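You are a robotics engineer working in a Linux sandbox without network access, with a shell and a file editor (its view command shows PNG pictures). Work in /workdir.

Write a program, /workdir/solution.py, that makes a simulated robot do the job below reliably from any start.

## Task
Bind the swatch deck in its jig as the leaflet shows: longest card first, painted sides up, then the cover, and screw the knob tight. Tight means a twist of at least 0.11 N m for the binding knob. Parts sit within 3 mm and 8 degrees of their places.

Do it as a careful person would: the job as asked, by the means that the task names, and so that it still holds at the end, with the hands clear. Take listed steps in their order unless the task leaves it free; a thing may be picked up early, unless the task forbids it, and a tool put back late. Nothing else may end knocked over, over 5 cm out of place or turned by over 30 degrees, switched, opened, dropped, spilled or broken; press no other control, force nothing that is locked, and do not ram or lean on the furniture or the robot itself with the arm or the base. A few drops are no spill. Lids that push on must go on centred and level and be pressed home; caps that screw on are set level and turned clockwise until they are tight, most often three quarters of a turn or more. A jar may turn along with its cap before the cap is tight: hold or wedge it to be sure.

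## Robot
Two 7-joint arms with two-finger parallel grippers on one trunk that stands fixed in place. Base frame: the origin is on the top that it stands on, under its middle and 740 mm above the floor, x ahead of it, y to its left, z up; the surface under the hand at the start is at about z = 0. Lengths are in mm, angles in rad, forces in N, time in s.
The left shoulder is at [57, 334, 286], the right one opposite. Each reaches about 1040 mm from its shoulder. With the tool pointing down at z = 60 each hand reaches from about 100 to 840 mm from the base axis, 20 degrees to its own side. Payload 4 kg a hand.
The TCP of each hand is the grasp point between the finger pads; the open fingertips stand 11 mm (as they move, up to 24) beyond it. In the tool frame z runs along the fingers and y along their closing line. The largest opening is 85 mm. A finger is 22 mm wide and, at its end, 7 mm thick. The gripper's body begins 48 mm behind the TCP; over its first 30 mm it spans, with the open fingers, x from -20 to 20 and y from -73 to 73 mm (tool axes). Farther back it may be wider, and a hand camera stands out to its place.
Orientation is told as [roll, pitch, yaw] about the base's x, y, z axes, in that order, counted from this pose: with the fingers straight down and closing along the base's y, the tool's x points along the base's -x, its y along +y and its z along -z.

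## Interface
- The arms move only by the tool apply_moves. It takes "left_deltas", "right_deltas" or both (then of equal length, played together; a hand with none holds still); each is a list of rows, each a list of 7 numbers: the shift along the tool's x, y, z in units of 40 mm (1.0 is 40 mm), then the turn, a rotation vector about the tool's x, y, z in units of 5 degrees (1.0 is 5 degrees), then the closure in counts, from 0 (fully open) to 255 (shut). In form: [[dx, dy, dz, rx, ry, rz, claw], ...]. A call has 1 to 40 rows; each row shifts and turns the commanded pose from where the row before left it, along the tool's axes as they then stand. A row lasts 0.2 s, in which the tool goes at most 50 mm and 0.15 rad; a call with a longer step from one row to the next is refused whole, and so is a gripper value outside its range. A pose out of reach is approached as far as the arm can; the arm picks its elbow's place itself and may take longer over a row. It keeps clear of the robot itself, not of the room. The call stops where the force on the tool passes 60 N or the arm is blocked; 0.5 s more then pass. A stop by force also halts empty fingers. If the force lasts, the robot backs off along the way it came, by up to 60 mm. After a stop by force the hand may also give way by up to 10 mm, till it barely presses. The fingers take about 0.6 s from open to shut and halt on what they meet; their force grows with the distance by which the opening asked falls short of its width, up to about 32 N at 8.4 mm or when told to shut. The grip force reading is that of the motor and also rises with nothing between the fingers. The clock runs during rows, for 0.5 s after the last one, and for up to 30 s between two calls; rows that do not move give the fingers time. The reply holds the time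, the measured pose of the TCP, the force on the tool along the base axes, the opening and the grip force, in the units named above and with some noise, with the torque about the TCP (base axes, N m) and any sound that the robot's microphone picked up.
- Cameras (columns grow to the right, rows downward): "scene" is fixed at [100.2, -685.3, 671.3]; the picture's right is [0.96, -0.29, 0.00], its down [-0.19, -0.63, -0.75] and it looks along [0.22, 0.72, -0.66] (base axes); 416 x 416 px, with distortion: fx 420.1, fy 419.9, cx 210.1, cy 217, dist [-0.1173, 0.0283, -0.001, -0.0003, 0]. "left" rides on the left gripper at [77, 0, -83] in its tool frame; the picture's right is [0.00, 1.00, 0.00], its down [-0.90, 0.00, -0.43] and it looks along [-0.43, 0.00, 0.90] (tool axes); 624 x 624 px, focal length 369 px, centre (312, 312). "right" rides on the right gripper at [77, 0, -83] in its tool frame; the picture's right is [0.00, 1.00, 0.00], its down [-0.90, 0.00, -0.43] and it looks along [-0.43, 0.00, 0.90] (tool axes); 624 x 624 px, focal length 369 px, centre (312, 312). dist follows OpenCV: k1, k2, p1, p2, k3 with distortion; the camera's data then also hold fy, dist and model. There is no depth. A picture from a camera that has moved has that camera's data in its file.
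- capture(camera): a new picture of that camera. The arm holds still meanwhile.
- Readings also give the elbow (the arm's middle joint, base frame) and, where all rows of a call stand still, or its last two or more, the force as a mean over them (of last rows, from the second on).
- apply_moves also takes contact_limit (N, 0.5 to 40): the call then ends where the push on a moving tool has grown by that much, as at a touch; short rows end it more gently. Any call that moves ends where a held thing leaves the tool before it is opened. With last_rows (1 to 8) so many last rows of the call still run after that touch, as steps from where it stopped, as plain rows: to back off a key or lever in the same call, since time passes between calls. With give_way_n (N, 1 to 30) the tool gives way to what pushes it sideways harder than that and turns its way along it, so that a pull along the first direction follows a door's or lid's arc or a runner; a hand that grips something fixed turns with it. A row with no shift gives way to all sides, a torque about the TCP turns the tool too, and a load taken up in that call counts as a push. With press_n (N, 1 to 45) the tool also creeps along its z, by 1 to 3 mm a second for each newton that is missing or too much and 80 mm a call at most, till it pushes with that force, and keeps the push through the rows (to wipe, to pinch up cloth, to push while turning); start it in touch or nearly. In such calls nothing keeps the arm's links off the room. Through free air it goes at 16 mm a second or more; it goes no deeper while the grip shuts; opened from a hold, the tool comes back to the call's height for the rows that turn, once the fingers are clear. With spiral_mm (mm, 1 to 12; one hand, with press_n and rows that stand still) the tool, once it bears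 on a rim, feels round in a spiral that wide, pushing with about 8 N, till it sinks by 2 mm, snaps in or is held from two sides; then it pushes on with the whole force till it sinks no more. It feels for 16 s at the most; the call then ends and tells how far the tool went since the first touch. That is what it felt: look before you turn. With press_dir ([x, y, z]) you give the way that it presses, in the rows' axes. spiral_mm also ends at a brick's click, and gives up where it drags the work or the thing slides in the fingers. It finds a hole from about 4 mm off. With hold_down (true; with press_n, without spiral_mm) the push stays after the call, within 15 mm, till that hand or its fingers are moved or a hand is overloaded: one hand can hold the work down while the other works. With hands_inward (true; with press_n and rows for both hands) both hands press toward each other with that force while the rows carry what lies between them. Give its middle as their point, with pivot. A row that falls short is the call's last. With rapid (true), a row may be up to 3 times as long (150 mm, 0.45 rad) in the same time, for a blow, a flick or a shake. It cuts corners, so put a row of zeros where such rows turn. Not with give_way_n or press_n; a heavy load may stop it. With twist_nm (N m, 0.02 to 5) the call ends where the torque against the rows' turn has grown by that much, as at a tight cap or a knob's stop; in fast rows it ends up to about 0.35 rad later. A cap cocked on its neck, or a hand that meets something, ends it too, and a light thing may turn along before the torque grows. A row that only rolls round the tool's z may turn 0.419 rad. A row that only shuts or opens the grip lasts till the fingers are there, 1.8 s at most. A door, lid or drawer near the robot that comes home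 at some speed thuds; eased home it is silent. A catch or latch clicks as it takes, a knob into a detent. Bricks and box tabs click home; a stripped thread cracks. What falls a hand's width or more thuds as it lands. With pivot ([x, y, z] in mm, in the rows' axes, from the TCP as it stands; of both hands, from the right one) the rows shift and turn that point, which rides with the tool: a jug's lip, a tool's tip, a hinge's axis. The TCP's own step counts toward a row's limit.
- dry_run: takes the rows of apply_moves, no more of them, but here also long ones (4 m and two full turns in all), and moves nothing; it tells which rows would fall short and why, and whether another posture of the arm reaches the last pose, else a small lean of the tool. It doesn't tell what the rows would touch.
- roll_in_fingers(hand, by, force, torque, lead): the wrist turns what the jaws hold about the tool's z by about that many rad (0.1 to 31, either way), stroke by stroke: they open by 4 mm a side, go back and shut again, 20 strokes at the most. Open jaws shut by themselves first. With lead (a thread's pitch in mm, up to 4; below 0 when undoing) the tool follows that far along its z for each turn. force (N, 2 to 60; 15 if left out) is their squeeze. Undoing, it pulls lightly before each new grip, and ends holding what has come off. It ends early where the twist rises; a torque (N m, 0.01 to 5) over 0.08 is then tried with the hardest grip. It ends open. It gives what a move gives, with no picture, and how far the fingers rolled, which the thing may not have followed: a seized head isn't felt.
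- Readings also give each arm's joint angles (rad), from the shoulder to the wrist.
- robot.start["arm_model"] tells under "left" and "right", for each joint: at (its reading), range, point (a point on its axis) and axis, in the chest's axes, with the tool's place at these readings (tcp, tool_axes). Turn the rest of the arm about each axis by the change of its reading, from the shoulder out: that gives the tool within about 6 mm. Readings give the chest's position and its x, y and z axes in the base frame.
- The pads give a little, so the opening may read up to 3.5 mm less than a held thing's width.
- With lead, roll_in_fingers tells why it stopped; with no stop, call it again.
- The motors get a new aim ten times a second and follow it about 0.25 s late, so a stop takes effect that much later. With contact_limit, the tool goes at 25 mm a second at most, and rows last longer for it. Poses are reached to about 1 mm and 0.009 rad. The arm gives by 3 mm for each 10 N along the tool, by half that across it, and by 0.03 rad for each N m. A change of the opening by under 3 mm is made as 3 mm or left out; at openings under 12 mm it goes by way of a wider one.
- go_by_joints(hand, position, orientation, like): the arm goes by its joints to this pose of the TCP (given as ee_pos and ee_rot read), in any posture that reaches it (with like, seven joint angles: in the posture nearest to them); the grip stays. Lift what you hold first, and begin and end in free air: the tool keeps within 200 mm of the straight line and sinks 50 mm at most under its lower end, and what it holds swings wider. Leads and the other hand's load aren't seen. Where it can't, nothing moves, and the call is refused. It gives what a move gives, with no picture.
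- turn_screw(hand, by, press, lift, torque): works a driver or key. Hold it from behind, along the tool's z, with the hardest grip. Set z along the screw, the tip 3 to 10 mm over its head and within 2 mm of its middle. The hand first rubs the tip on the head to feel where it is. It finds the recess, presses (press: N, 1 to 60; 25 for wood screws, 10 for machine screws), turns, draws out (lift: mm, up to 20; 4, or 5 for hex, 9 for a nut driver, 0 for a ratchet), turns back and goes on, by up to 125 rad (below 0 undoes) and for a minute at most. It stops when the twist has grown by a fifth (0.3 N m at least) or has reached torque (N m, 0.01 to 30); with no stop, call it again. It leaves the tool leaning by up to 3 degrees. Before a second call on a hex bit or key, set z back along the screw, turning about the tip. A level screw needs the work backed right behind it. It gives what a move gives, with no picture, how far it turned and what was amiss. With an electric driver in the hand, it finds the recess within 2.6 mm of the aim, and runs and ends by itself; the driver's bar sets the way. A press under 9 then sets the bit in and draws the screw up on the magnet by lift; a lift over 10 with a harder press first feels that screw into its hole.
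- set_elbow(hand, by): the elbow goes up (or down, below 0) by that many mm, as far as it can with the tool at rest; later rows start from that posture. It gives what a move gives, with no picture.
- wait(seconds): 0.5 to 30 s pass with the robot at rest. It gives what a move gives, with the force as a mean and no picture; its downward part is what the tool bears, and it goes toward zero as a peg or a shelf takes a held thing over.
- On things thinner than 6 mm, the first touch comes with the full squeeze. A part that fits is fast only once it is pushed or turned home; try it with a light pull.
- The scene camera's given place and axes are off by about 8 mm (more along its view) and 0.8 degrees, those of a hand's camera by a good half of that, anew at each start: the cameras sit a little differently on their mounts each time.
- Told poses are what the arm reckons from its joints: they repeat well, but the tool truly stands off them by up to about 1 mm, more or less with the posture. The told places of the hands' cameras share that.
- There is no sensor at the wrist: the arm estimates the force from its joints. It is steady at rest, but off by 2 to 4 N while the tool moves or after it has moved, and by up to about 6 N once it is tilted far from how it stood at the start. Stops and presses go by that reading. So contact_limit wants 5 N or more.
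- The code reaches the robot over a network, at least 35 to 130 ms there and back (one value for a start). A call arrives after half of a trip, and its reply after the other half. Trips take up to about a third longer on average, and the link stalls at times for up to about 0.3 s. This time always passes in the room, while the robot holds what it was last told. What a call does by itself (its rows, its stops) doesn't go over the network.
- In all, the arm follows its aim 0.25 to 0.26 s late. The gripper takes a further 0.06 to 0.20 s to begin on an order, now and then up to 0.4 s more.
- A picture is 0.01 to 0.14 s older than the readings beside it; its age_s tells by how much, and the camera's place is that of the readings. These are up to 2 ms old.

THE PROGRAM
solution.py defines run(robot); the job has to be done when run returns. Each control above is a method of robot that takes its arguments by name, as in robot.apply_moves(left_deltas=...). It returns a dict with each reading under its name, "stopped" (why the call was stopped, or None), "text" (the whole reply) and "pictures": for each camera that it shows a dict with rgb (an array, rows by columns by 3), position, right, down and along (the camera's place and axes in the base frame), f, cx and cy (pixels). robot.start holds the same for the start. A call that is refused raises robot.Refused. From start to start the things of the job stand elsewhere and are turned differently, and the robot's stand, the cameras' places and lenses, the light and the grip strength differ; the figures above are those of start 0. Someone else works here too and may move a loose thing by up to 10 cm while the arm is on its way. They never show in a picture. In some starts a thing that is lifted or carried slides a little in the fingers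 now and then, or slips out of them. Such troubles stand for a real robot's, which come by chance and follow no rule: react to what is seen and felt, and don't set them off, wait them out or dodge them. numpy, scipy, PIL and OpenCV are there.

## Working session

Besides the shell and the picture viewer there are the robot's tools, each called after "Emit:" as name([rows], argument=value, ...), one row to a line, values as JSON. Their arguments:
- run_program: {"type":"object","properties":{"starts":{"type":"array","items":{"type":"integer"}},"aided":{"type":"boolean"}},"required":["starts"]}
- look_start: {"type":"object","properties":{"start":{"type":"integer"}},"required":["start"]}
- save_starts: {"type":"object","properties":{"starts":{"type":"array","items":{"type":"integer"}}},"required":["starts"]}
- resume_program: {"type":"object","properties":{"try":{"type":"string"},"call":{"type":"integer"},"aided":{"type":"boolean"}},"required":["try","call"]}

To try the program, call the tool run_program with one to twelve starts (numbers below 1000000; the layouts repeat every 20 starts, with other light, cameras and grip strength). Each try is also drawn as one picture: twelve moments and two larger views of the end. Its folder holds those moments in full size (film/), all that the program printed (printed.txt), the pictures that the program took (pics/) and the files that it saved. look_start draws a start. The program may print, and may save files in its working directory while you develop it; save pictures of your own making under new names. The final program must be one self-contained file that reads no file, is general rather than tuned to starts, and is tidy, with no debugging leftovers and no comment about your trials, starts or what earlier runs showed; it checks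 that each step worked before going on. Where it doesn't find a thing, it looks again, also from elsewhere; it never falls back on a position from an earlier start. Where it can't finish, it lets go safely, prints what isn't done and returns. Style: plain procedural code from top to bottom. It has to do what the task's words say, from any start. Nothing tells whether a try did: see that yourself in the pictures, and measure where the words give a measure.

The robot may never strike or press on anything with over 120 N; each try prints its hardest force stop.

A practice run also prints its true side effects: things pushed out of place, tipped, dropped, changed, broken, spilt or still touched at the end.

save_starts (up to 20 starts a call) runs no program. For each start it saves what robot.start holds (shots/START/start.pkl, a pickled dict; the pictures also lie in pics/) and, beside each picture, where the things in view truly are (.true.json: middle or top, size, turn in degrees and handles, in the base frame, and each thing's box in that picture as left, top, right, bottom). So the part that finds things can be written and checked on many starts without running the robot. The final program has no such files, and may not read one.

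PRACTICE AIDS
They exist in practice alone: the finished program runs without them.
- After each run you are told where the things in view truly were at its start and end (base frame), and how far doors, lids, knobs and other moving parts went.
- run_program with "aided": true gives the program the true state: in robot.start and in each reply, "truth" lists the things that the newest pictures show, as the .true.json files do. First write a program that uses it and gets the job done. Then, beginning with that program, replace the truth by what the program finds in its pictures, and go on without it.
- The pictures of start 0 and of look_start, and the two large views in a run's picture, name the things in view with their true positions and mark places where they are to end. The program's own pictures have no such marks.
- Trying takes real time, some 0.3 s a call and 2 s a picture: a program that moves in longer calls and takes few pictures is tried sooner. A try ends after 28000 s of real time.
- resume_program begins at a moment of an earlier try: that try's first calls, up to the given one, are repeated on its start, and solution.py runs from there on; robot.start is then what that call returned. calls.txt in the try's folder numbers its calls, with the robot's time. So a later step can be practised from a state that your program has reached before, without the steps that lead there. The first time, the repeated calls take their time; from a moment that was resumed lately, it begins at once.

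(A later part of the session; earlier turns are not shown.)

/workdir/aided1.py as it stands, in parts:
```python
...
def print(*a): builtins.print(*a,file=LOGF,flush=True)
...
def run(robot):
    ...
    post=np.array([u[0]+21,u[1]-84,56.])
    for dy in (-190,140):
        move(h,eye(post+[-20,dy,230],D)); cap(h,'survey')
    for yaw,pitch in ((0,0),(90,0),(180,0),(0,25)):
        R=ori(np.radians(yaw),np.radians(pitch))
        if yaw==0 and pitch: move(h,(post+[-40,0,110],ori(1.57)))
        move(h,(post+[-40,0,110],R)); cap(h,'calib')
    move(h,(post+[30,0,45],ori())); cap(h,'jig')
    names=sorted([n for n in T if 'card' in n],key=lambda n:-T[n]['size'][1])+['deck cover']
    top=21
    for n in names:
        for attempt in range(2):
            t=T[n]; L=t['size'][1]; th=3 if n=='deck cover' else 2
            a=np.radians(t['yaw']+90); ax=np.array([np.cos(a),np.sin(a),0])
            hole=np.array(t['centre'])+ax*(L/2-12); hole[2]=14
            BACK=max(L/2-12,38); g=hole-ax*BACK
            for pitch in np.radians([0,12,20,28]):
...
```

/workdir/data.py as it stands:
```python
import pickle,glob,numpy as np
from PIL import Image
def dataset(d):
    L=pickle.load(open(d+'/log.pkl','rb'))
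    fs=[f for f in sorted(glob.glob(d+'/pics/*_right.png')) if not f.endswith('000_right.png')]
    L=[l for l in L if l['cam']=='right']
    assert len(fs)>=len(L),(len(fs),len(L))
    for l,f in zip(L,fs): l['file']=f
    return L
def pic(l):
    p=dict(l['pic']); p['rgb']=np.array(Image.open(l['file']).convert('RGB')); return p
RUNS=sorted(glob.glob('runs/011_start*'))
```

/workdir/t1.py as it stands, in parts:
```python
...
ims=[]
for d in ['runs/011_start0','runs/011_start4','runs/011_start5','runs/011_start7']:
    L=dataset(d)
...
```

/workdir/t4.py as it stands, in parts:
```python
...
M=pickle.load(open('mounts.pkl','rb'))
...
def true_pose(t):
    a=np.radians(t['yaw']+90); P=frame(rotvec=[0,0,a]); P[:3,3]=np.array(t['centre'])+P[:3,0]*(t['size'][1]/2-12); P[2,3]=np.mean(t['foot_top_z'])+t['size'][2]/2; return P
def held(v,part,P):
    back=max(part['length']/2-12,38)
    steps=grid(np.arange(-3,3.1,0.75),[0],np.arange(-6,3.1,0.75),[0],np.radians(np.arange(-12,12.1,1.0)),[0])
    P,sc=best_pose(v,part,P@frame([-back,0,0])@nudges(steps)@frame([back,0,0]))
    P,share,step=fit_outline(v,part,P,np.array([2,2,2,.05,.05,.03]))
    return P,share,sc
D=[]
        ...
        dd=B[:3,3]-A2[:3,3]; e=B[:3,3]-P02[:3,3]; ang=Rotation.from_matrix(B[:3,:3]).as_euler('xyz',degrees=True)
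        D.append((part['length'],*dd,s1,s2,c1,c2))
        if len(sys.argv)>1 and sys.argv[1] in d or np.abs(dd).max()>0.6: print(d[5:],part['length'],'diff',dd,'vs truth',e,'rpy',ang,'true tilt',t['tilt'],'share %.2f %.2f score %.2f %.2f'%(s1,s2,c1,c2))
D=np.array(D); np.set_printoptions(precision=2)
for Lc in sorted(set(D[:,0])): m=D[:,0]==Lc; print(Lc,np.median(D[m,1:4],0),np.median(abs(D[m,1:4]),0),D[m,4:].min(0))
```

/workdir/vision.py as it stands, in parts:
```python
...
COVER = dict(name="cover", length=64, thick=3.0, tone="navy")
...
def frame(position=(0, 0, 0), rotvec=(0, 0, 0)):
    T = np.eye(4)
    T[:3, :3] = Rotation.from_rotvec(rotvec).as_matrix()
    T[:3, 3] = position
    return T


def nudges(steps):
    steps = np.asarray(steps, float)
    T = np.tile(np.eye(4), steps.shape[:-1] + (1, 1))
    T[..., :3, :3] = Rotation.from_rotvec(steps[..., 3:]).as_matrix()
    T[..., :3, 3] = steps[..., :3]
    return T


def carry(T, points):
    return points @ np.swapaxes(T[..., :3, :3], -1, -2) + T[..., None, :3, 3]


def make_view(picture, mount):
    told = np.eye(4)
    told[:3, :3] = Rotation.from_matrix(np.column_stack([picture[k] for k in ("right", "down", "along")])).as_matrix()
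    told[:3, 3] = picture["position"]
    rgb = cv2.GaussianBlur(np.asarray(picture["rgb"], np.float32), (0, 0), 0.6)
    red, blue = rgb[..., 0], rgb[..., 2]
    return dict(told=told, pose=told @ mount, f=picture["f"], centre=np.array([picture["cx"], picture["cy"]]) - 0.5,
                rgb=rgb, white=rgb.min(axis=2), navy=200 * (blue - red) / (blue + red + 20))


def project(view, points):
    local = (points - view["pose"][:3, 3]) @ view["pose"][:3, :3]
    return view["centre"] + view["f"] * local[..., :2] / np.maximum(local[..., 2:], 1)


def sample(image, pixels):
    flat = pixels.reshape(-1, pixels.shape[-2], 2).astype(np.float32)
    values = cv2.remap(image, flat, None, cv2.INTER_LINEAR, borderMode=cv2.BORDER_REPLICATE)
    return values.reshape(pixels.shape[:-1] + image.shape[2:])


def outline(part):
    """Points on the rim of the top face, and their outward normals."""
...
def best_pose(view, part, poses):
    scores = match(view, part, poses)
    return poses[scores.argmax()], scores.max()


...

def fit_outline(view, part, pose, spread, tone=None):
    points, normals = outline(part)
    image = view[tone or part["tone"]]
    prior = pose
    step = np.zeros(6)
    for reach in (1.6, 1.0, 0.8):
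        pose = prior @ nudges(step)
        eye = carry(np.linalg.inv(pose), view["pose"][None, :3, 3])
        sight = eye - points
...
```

View /workdir/m.png

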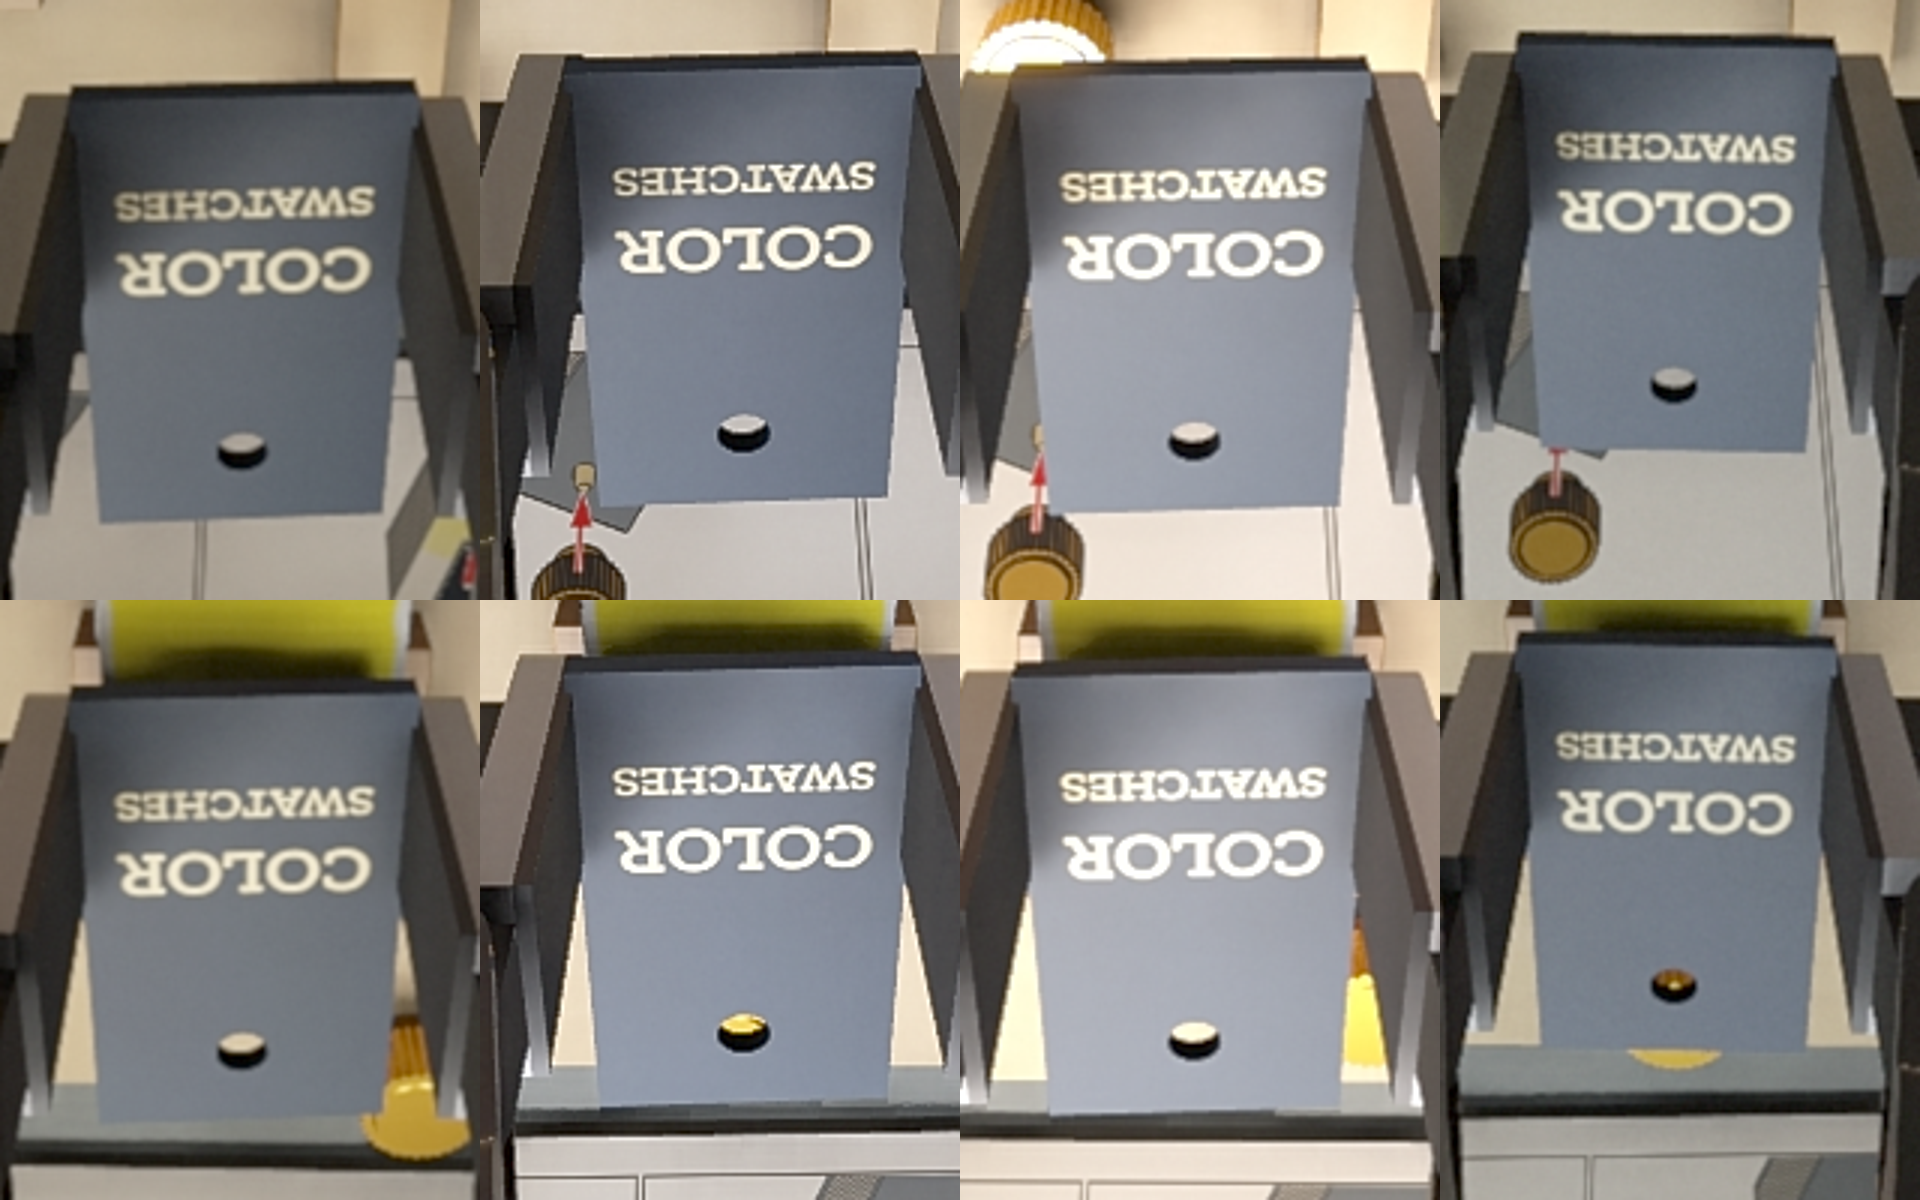

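```bash
cd /workdir && python3 - <<'E'
from data import *
ims=[]
for d in ['runs/011_start0','runs/011_start7','runs/007_start14','runs/007_start1']:
    L=dataset(d)
    for t in ('beside lemon','hover lemon'):
        l=[l for l in L if l['tag'].startswith(t)][0]
        a=np.array(Image.open(l['file']).convert('RGB').crop((232,320,392,540)))
        ims.append(Image.fromarray(a).resize((480,660),Image.BICUBIC))
W=Image.new('RGB',(480*4,1320))
for i,m in enumerate(ims): W.paste(m,(480*(i//2),660*(i%2)))
W.save('m.png')
E
```

```text
(no output)
```

View /workdir/m.png

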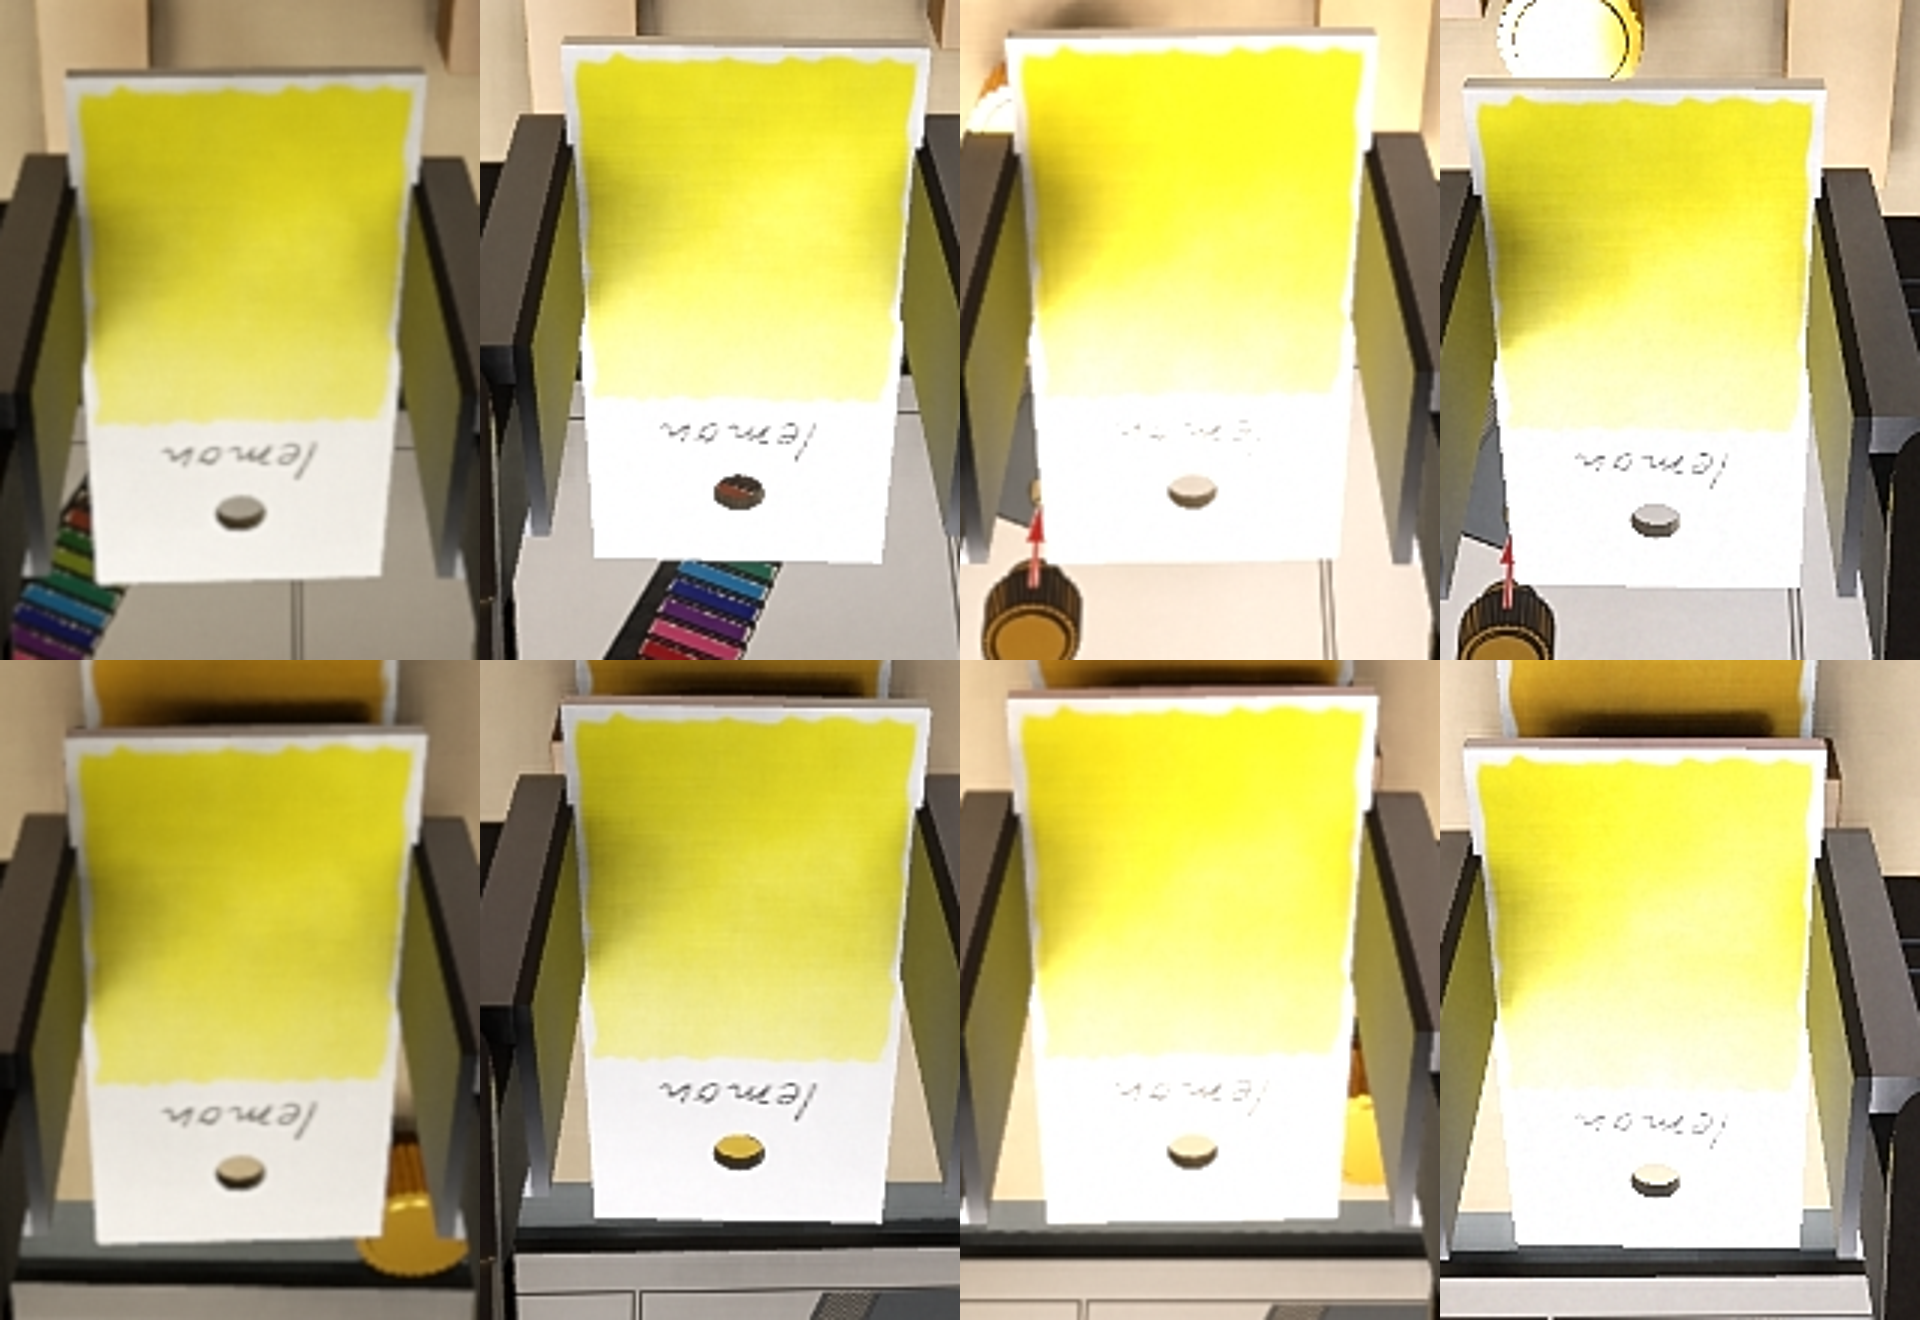

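```bash
cd /workdir && python3 - <<'E'
s=open('vision.py').read()
s=s[:s.index('def fit_outline')]
s=s.replace("rgb=rgb, white=rgb.min(axis=2),","rgb=rgb, white=rgb.min(axis=2), grey=rgb.mean(axis=2),")
s+='''
def search(view, part, pose, spread, pivot=0.0):
    """The best match near a pose: random trials that close in round by round."""
    random = np.random.default_rng(0)
    there, back = frame([-pivot, 0, 0]), frame([pivot, 0, 0])
    for shrink in (1.0, 0.6, 0.3, 0.15):
        steps = random.normal(size=(1500, 6)) * spread * shrink
        steps[0] = 0
        pose, score = best_pose(view, part, pose @ there @ nudges(steps) @ back)
    return pose, score


def edge_hits(view, part, pose, reach):
    """Pixels where the rim shows near each outline point, and whether it does."""
    points, normals = outline(part)
    along = np.cross([0, 0, 1], normals)
    offsets = np.arange(-reach - 0.6, reach + 0.65, 0.1)
    smear = np.where(np.abs(points[:, :2]).max(axis=1) > 4, 0.8, 0.2)[:, None] * along
    probes = points[:, None] + normals[:, None] * offsets[:, None]
    image = view["white" if part["tone"] == "white" else "grey"]
    profiles = np.mean([sample(image, project(view, carry(pose, probes + k * smear[:, None]))) for k in (-1, 0, 1)], axis=0)
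    slopes = -10 * ndimage.gaussian_filter1d(profiles, 2, axis=1, order=1)[:, 6:-6]
    if part["tone"] == "navy":
        sight = carry(np.linalg.inv(pose), view["pose"][None, :3, 3]) - points
        slopes[np.sum(sight * normals, axis=1) < 0.25 * sight[:, 2]] *= -1
    inner = slopes[:, 1:-1]
    peaks = (inner > slopes[:, :-2]) & (inner >= slopes[:, 2:]) & (inner > np.maximum(8, 0.4 * slopes.max(axis=1, keepdims=True)))
    return project(view, carry(pose, points + normals * offsets[7 + peaks.argmax(axis=1), None])), peaks.any(axis=1)


def fit_outline(view, part, pose, spread, hidden=None):
    points, normals = outline(part)
    shown = np.ones(len(points), bool) if hidden is None else (np.abs(points[:, 0] + hidden) > 13) | (normals[:, 1] == 0)
    step = np.zeros(6)
    for reach in (1.8, 1.2, 1.0):
        now = pose @ nudges(step)
        hits, good = edge_hits(view, part, now, reach)
        good &= shown
        tangent = project(view, carry(now, points + np.cross([0, 0, 1], normals))) - project(view, carry(now, points))
        across = tangent[:, ::-1] * [1, -1] / np.linalg.norm(tangent, axis=1, keepdims=True)

        def misfit(step):
            gaps = np.sum((project(view, carry(pose @ nudges(step), points)) - hits) * across, axis=1)
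            return np.concatenate([gaps[good], 0.5 * step / spread])

        step = least_squares(misfit, step, x_scale=spread, loss="cauchy", f_scale=0.6).x
    return pose @ nudges(step), np.sum(np.abs(misfit(step)[:-6]) < 0.8) / shown.sum()
'''
open('vision.py','w').write(s)
s=open('t4.py').read()
a=s.index('def held'); b=s.index('D=[]')
s=s[:a]+'''def held(v,part,P):
    back=max(part['length']/2-12,38)
    P,sc=search(v,part,P,np.array([1.5,0.8,2.5,.02,.06,.005]),back)
    P,share=fit_outline(v,part,P,np.array([2,2,2,.05,.05,.03]),back)
    return P,share,sc
'''+s[b:]
s=s.replace("D.append((part['length'],*dd,s1,s2,c1,c2))","D.append((part['length'],*dd,s1,s2,c1,c2,*e,ang[1]))")
s=s.replace("D[m,4:].min(0))","D[m,4:8].min(0),'bias',np.median(D[m,8:],0))")
open('t4.py','w').write(s)
E
time python3 t4.py
```

```text
011_start5 64 diff [-0.6  0.   0.4] vs truth [-0.2  0.9 -0.3] rpy [ 0.5 -2.8  0.6] true tilt 0 share 0.71 0.78 score 0.81 0.84
011_start6 146 diff [-0.1  0.1 -0.7] vs truth [0.6 0.7 2.9] rpy [0.8 0.3 0. ] true tilt 0 share 1.00 1.00 score 0.99 1.00
011_start6 64 diff [-0.7 -0.1  0.5] vs truth [ 0.7  0.7 -0.1] rpy [-1.  -3.3 -1.2] true tilt 2 share 0.74 0.71 score 0.80 0.86
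007_start1 98 diff [-0.3 -0.1 -4.6] vs truth [1.  0.7 0.3] rpy [-0.   0.2  0.1] true tilt 0 share 0.97 0.95 score 0.98 0.98
007_start1 64 diff [ 2.6  0.4 -2.2] vs truth [ 0.7  0.4 -0.2] rpy [-1.5 -3.1  0.1] true tilt 1 share 0.73 0.63 score 0.82 0.84
007_start2 82 diff [-0.2  0.  -0.8] vs truth [-0.4 -1.4 -0.2] rpy [-0.5  0.5  0. ] true tilt 1 share 0.97 0.94 score 0.89 0.98
64.0 [-0.08  0.01  0.03] [0.22 0.02 0.13] [0.64 0.62 0.79 0.72] bias [ 0.27 -0.37 -0.28 -0.32]
74.0 [ 0.05  0.   -0.02] [0.08 0.02 0.06] [0.87 0.95 0.91 0.98] bias [-0.41 -0.01 -0.03  0.26]
82.0 [-0.06  0.01  0.05] [0.06 0.01 0.06] [0.91 0.88 0.83 0.95] bias [-0.44 -0.08 -0.01  0.13]
90.0 [-0.03  0.01  0.06] [0.04 0.02 0.06] [0.91 0.86 0.94 0.98] bias [-0.2  -0.16  0.16  0.09]
98.0 [-0.04  0.01  0.02] [0.04 0.02 0.04] [0.94 0.91 0.96 0.97] bias [-0.21 -0.36  0.01  0.06]
106.0 [-0.05 -0.    0.05] [0.05 0.02 0.06] [0.93 0.84 0.95 0.98] bias [-0.11 -0.2  -0.1   0.17]
114.0 [-0.21  0.01  0.16] [0.21 0.02 0.16] [0.97 0.88 0.97 0.97] bias [-0.4  -0.12  0.04 -0.01]
122.0 [-0.09  0.04  0.08] [0.09 0.04 0.08] [0.95 0.9  0.97 0.96] bias [-0.24 -0.06 -0.09 -0.05]
130.0 [-0.09  0.01  0.04] [0.09 0.02 0.04] [0.93 0.92 0.93 0.96] bias [ 0.17  0.2  -0.24  0.08]
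138.0 [-0.02  0.01  0.03] [0.02 0.02 0.05] [0.91 0.88 0.93 0.97] bias [ 0.13 -0.42 -0.36  0.15]
146.0 [-0.02  0.02  0.03] [0.02 0.02 0.04] [0.95 0.92 0.99 0.98] bias [ 0.1  -0.11  0.    0.1 ]
154.0 [-0.    0.    0.01] [0.01 0.02 0.02] [0.91 0.87 0.98 0.97] bias [ 0.02 -0.24 -0.    0.2 ]
162.0 [-0.02  0.01  0.02] [0.02 0.01 0.02] [0.93 0.9  0.99 0.98] bias [-0.09 -0.1  -0.16  0.15]
170.0 [-0.03  0.02  0.05] [0.03 0.03 0.05] [0.88 0.93 0.98 0.97] bias [-0.06  0.05 -0.5   0.2 ]
real	0m45.798s
user	0m41.966s
sys	0m4.874s
```

```bash
cd /workdir && cat > t5.py <<'E'
exec(open('t4.py').read().split('D=[]')[0])
def draw(v,part,P,box=(232,320,392,540),s=3):
    im=(255*(v['rgb']/255)**0.7).astype(np.uint8)[box[1]:box[3],box[0]:box[2]]
    im=cv2.resize(im,None,fx=s,fy=s,interpolation=cv2.INTER_CUBIC)
    pts,_=outline(part); hits,good=edge_hits(v,part,P,1.0)
    for q in project(v,carry(P,pts)): cv2.circle(im,tuple(np.round((q+0.5-box[:2])*s-0.5).astype(int)),1,(0,255,0),-1)
    for q in hits[good]: cv2.circle(im,tuple(np.round((q+0.5-box[:2])*s-0.5).astype(int)),1,(255,0,0),-1)
    return im
ims=[]
for d in ['runs/011_start5','runs/011_start6','runs/007_start1','runs/011_start0']:
    L=dataset(d); col=[]
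    for tg in ('beside deck','hover deck'):
        l=[l for l in L if l['tag'].startswith(tg)][0]; v=make_view(pic(l),nudges(M[d]))
        P,share,sc=held(v,COVER,true_pose(l['truth']['deck cover'])); col.append(draw(v,COVER,P))
    ims.append(np.vstack(col))
Image.fromarray(np.hstack(ims)).save('m.png')
E
python3 t5.py
```

```text
(no output)
```

View /workdir/m.png

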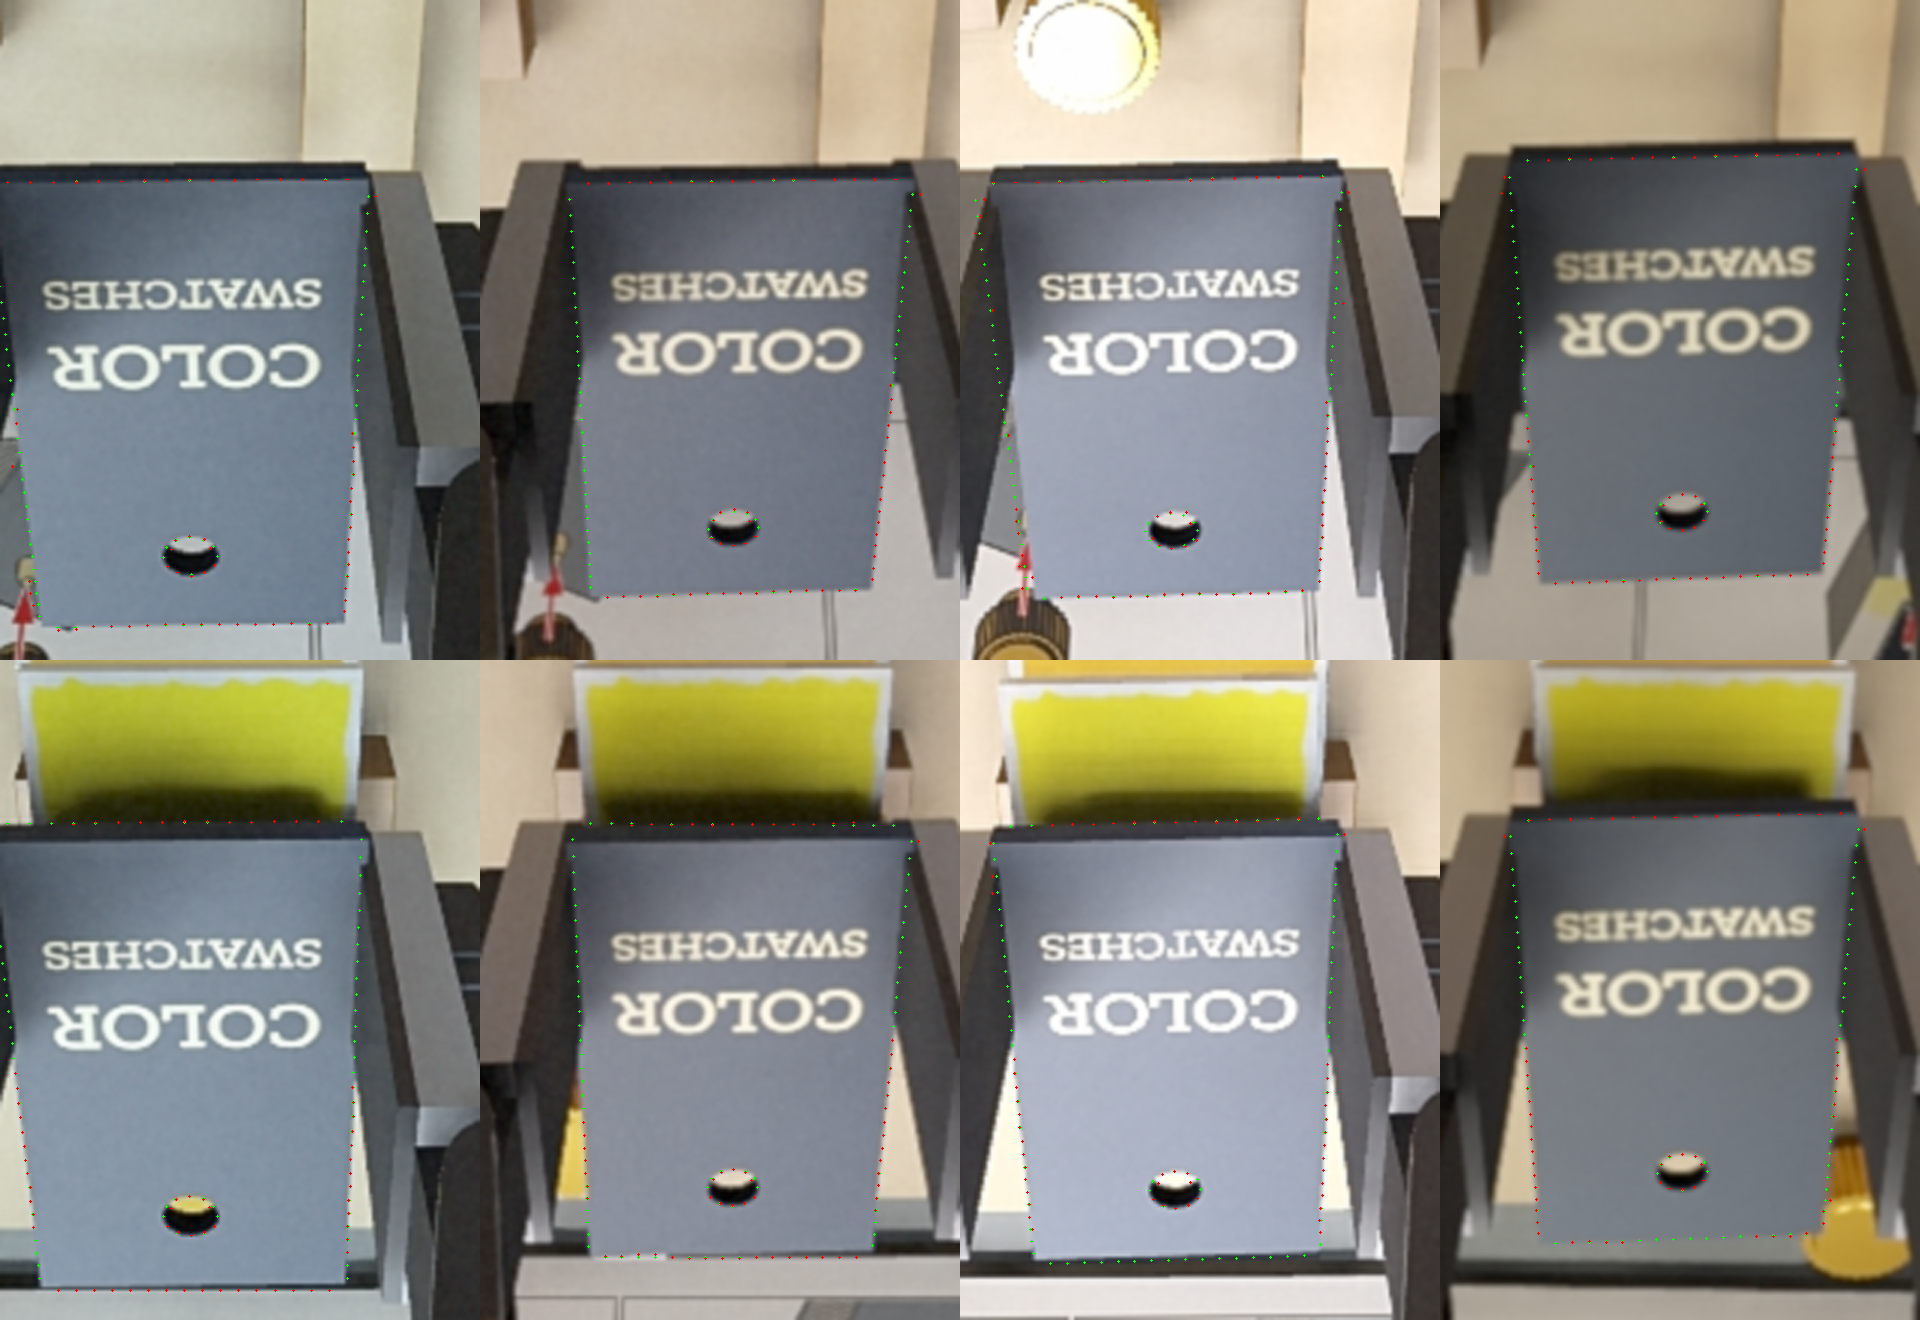

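```bash
cd /workdir && sed -i 's/for reach in (1.8, 1.2, 1.0):/for reach in (2.6, 1.5, 1.0):/' vision.py && python3 t4.py | grep -v "^[0-9]*\.0 \[" ; python3 - <<'E'
from data import *
ims=[]
ds=['runs/011_start0','runs/011_start7','runs/011_start5','runs/007_start14','runs/007_start1','runs/011_start6']
W=Image.new('RGB',(320*6,400*4))
for i,d in enumerate(ds):
    L=dataset(d)
    for j,t in enumerate(('above knob','gripped knob','hover knob','on knob')):
        l=[l for l in L if l['tag'].startswith(t)]
        if not l: continue
        y=230 if j==0 else 300
        W.paste(Image.open(l[0]['file']).convert('RGB').crop((232,y,392,y+200)).resize((320,400),Image.BICUBIC),(320*i,400*j))
W.save('m.png')
E
```

```text
011_start5 64 diff [ 0.7  0.  -0.1] vs truth [ 1.   0.9 -0.8] rpy [ 0.2 -0.8  0.6] true tilt 0 share 0.68 0.78 score 0.81 0.84
011_start6 146 diff [-0.1  0.1 -0.7] vs truth [0.6 0.7 2.9] rpy [0.8 0.3 0. ] true tilt 0 share 1.00 1.00 score 0.99 1.00
011_start8 64 diff [ 0.8 -0.   0.1] vs truth [-0.6 -0.5 -0.5] rpy [-1.5 -1.6  0.3] true tilt 2 share 0.76 0.68 score 0.81 0.87
007_start1 98 diff [-0.3 -0.1 -4.6] vs truth [1.  0.7 0.3] rpy [-0.   0.2  0.1] true tilt 0 share 0.97 0.95 score 0.98 0.98
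007_start1 64 diff [ 3.1  0.4 -2.5] vs truth [ 1.3  0.4 -0.6] rpy [-1.4 -0.1 -0.2] true tilt 1 share 0.73 0.68 score 0.82 0.84
007_start2 82 diff [-0.2  0.  -0.8] vs truth [-0.4 -1.4 -0.2] rpy [-0.5  0.5  0. ] true tilt 1 share 0.97 0.94 score 0.89 0.98
```

View /workdir/m.png

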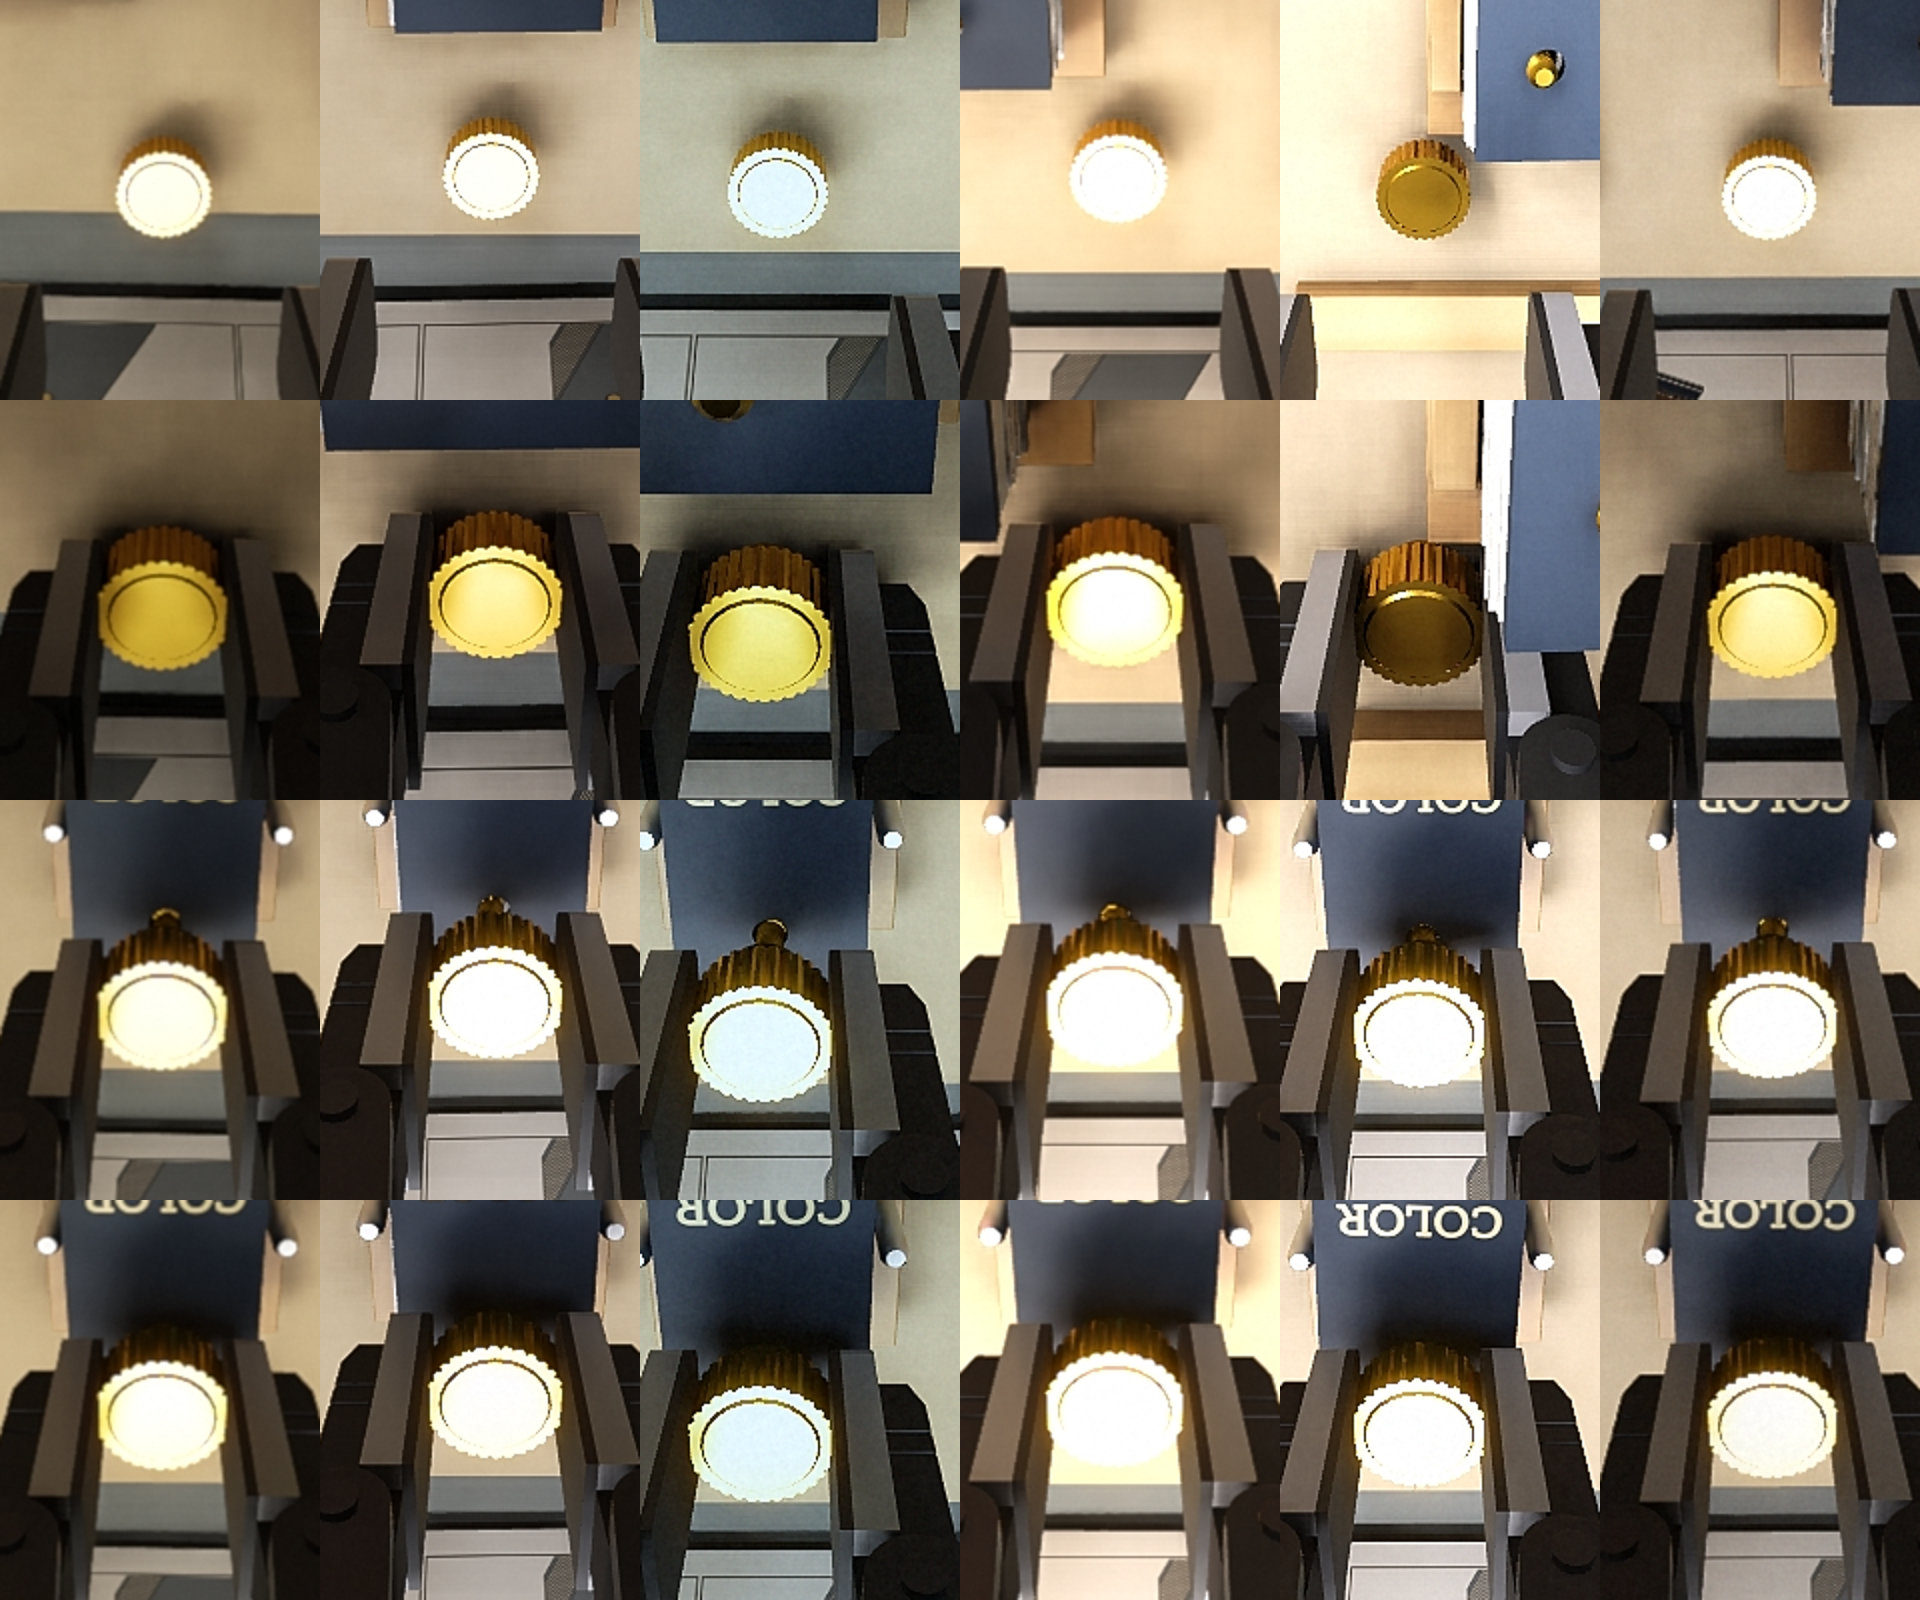

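```bash
cd /workdir && python3 - <<'E'
from data import *
from scipy.spatial.transform import Rotation as Rot
np.set_printoptions(precision=2,suppress=True,linewidth=200)
for d in ('runs/011_start0','runs/011_start7'):
    L=dataset(d); o=[]
    for l in L:
        p,R=l['pose']; c=l['pic']; C=np.stack([c['right'],c['down'],c['along']],1)
        o.append([*(R.T@(c['position']-p)),*(Rot.from_matrix(R.T@C@Rot.from_rotvec([-.3493,-.35,1.5434]).as_matrix().T).as_rotvec()*1000)])
    o=np.array(o); m=np.median(o,0); print(m,o.std(0))
    for l,r in list(zip(L,o))[:22]: print('%-22s'%l['tag'][:22],r-m, l['pic']['age_s'])
E
```

```text
[ 76.28  -0.57 -82.72   0.1    0.3    0.07] [0.3  0.22 0.24 0.96 1.   0.67]
overview               [ 0.28 -0.07 -0.35 -1.26 -0.61  0.44] 0.036
survey                 [-0.3   0.12 -0.48  0.31 -0.6  -1.04] 0.023
survey                 [-0.16 -0.37 -0.52 -0.77 -1.66  0.54] 0.042
calib                  [ 0.15 -0.32 -0.14  0.71  0.93  0.18] 0.026
calib                  [ 1.27  0.09  0.18  0.31  0.45 -0.16] 0.052
calib                  [ 1.45  0.39 -0.03  1.44  0.11  0.95] 0.052
calib                  [-0.1   0.39 -0.64 -1.3  -0.86  0.22] 0.032
jig                    [ 0.3   0.24  0.2   0.   -1.81  0.25] 0.032
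above umber swatch car [ 0.32  0.04  0.12 -1.    0.24  0.84] 0.029
beside umber swatch ca [ 0.32 -0.13 -0.18  0.82 -1.25  0.41] 0.023
hover umber swatch car [ 0.02  0.2   0.02 -0.54 -0.22  0.61] 0.036
placed umber swatch ca [ 0.15  0.17  0.52  0.09 -1.9   0.34] 0.032
above sienna swatch ca [ 0.15 -0.32 -0.04  0.96  0.44 -1.06] 0.036
beside sienna swatch c [ 0.18 -0.2   0.17 -0.79 -1.06 -1.29] 0.032
hover sienna swatch ca [ 0.28 -0.13  0.07  0.03 -0.57 -0.77] 0.028
placed sienna swatch c [-0.23  0.1   0.   -0.41 -0.45  0.43] 0.031
above sap swatch card  [ 0.07  0.1   0.15 -0.    0.22 -0.01] 0.034
beside sap swatch card [-0.08 -0.47 -0.18 -3.29 -0.49 -0.98] 0.038
hover sap swatch card  [ 0.12  0.07 -0.38 -0.13  0.   -0.5 ] 0.051
placed sap swatch card [ 0.13  0.08  0.2   0.89 -1.35  0.86] 0.044
above leaf swatch card [ 0.45  0.25  0.07 -1.9   0.66 -0.71] 0.031
beside leaf swatch car [-0.23  0.13 -0.11  0.97 -0.31 -0.33] 0.041
[ 77.66  -0.16 -82.66   1.67   0.2   -1.38] [0.31 0.26 0.21 0.98 1.17 0.72]
overview               [-0.18  0.03  0.32 -0.27  0.19  0.66] 0.08
survey                 [-0.57 -0.11  0.17  0.09  0.89  0.83] 0.069
survey                 [-0.05  0.09  0.19 -1.32 -0.01  0.95] 0.088
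calib                  [ 0.05 -0.1  -0.04  0.86 -0.22  1.  ] 0.093
calib                  [-0.45  1.   -0.14 -1.32  2.02 -0.47] 0.099
calib                  [-1.21  0.78  0.07 -2.38  3.14  0.03] 0.078
calib                  [-0.45 -0.23  0.25 -1.58 -0.4   0.  ] 0.068
jig                    [ 0.21 -0.6  -0.09  0.41 -0.22 -0.75] 0.081
above umber swatch car [-0.15 -0.07  0.16 -0.28 -0.11 -1.14] 0.099
beside umber swatch ca [-0.52 -0.24  0.    0.67 -0.67  1.54] 0.079
hover umber swatch car [ 0.21  0.12  0.31 -0.11 -0.65 -1.4 ] 0.073
placed umber swatch ca [ 0.16  0.4  -0.15  0.61 -0.34 -0.83] 0.071
above sienna swatch ca [ 0.34 -0.4   0.06  0.7   1.53 -1.5 ] 0.088
beside sienna swatch c [-0.22 -0.   -0.1   0.74  0.67  0.17] 0.089
hover sienna swatch ca [-0.42  0.12 -0.2   0.34  1.34 -0.7 ] 0.09
placed sienna swatch c [ 0.39 -0.18 -0.11  0.75 -0.61 -0.78] 0.091
above sap swatch card  [ 0.04 -0.14  0.16  0.03  0.46 -0.22] 0.094
beside sap swatch card [ 0.14 -0.01 -0.04 -2.35  0.01 -0.91] 0.091
hover sap swatch card  [-0.16 -0.08  0.06  0.63  0.64 -0.96] 0.091
placed sap swatch card [-0.04 -0.08  0.34  0.84 -1.05 -1.02] 0.069
above leaf swatch card [ 0.34  0.08  0.06 -1.3  -0.79 -0.04] 0.083
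beside leaf swatch car [0.68 0.32 0.   0.47 0.13 0.05] 0.081
```

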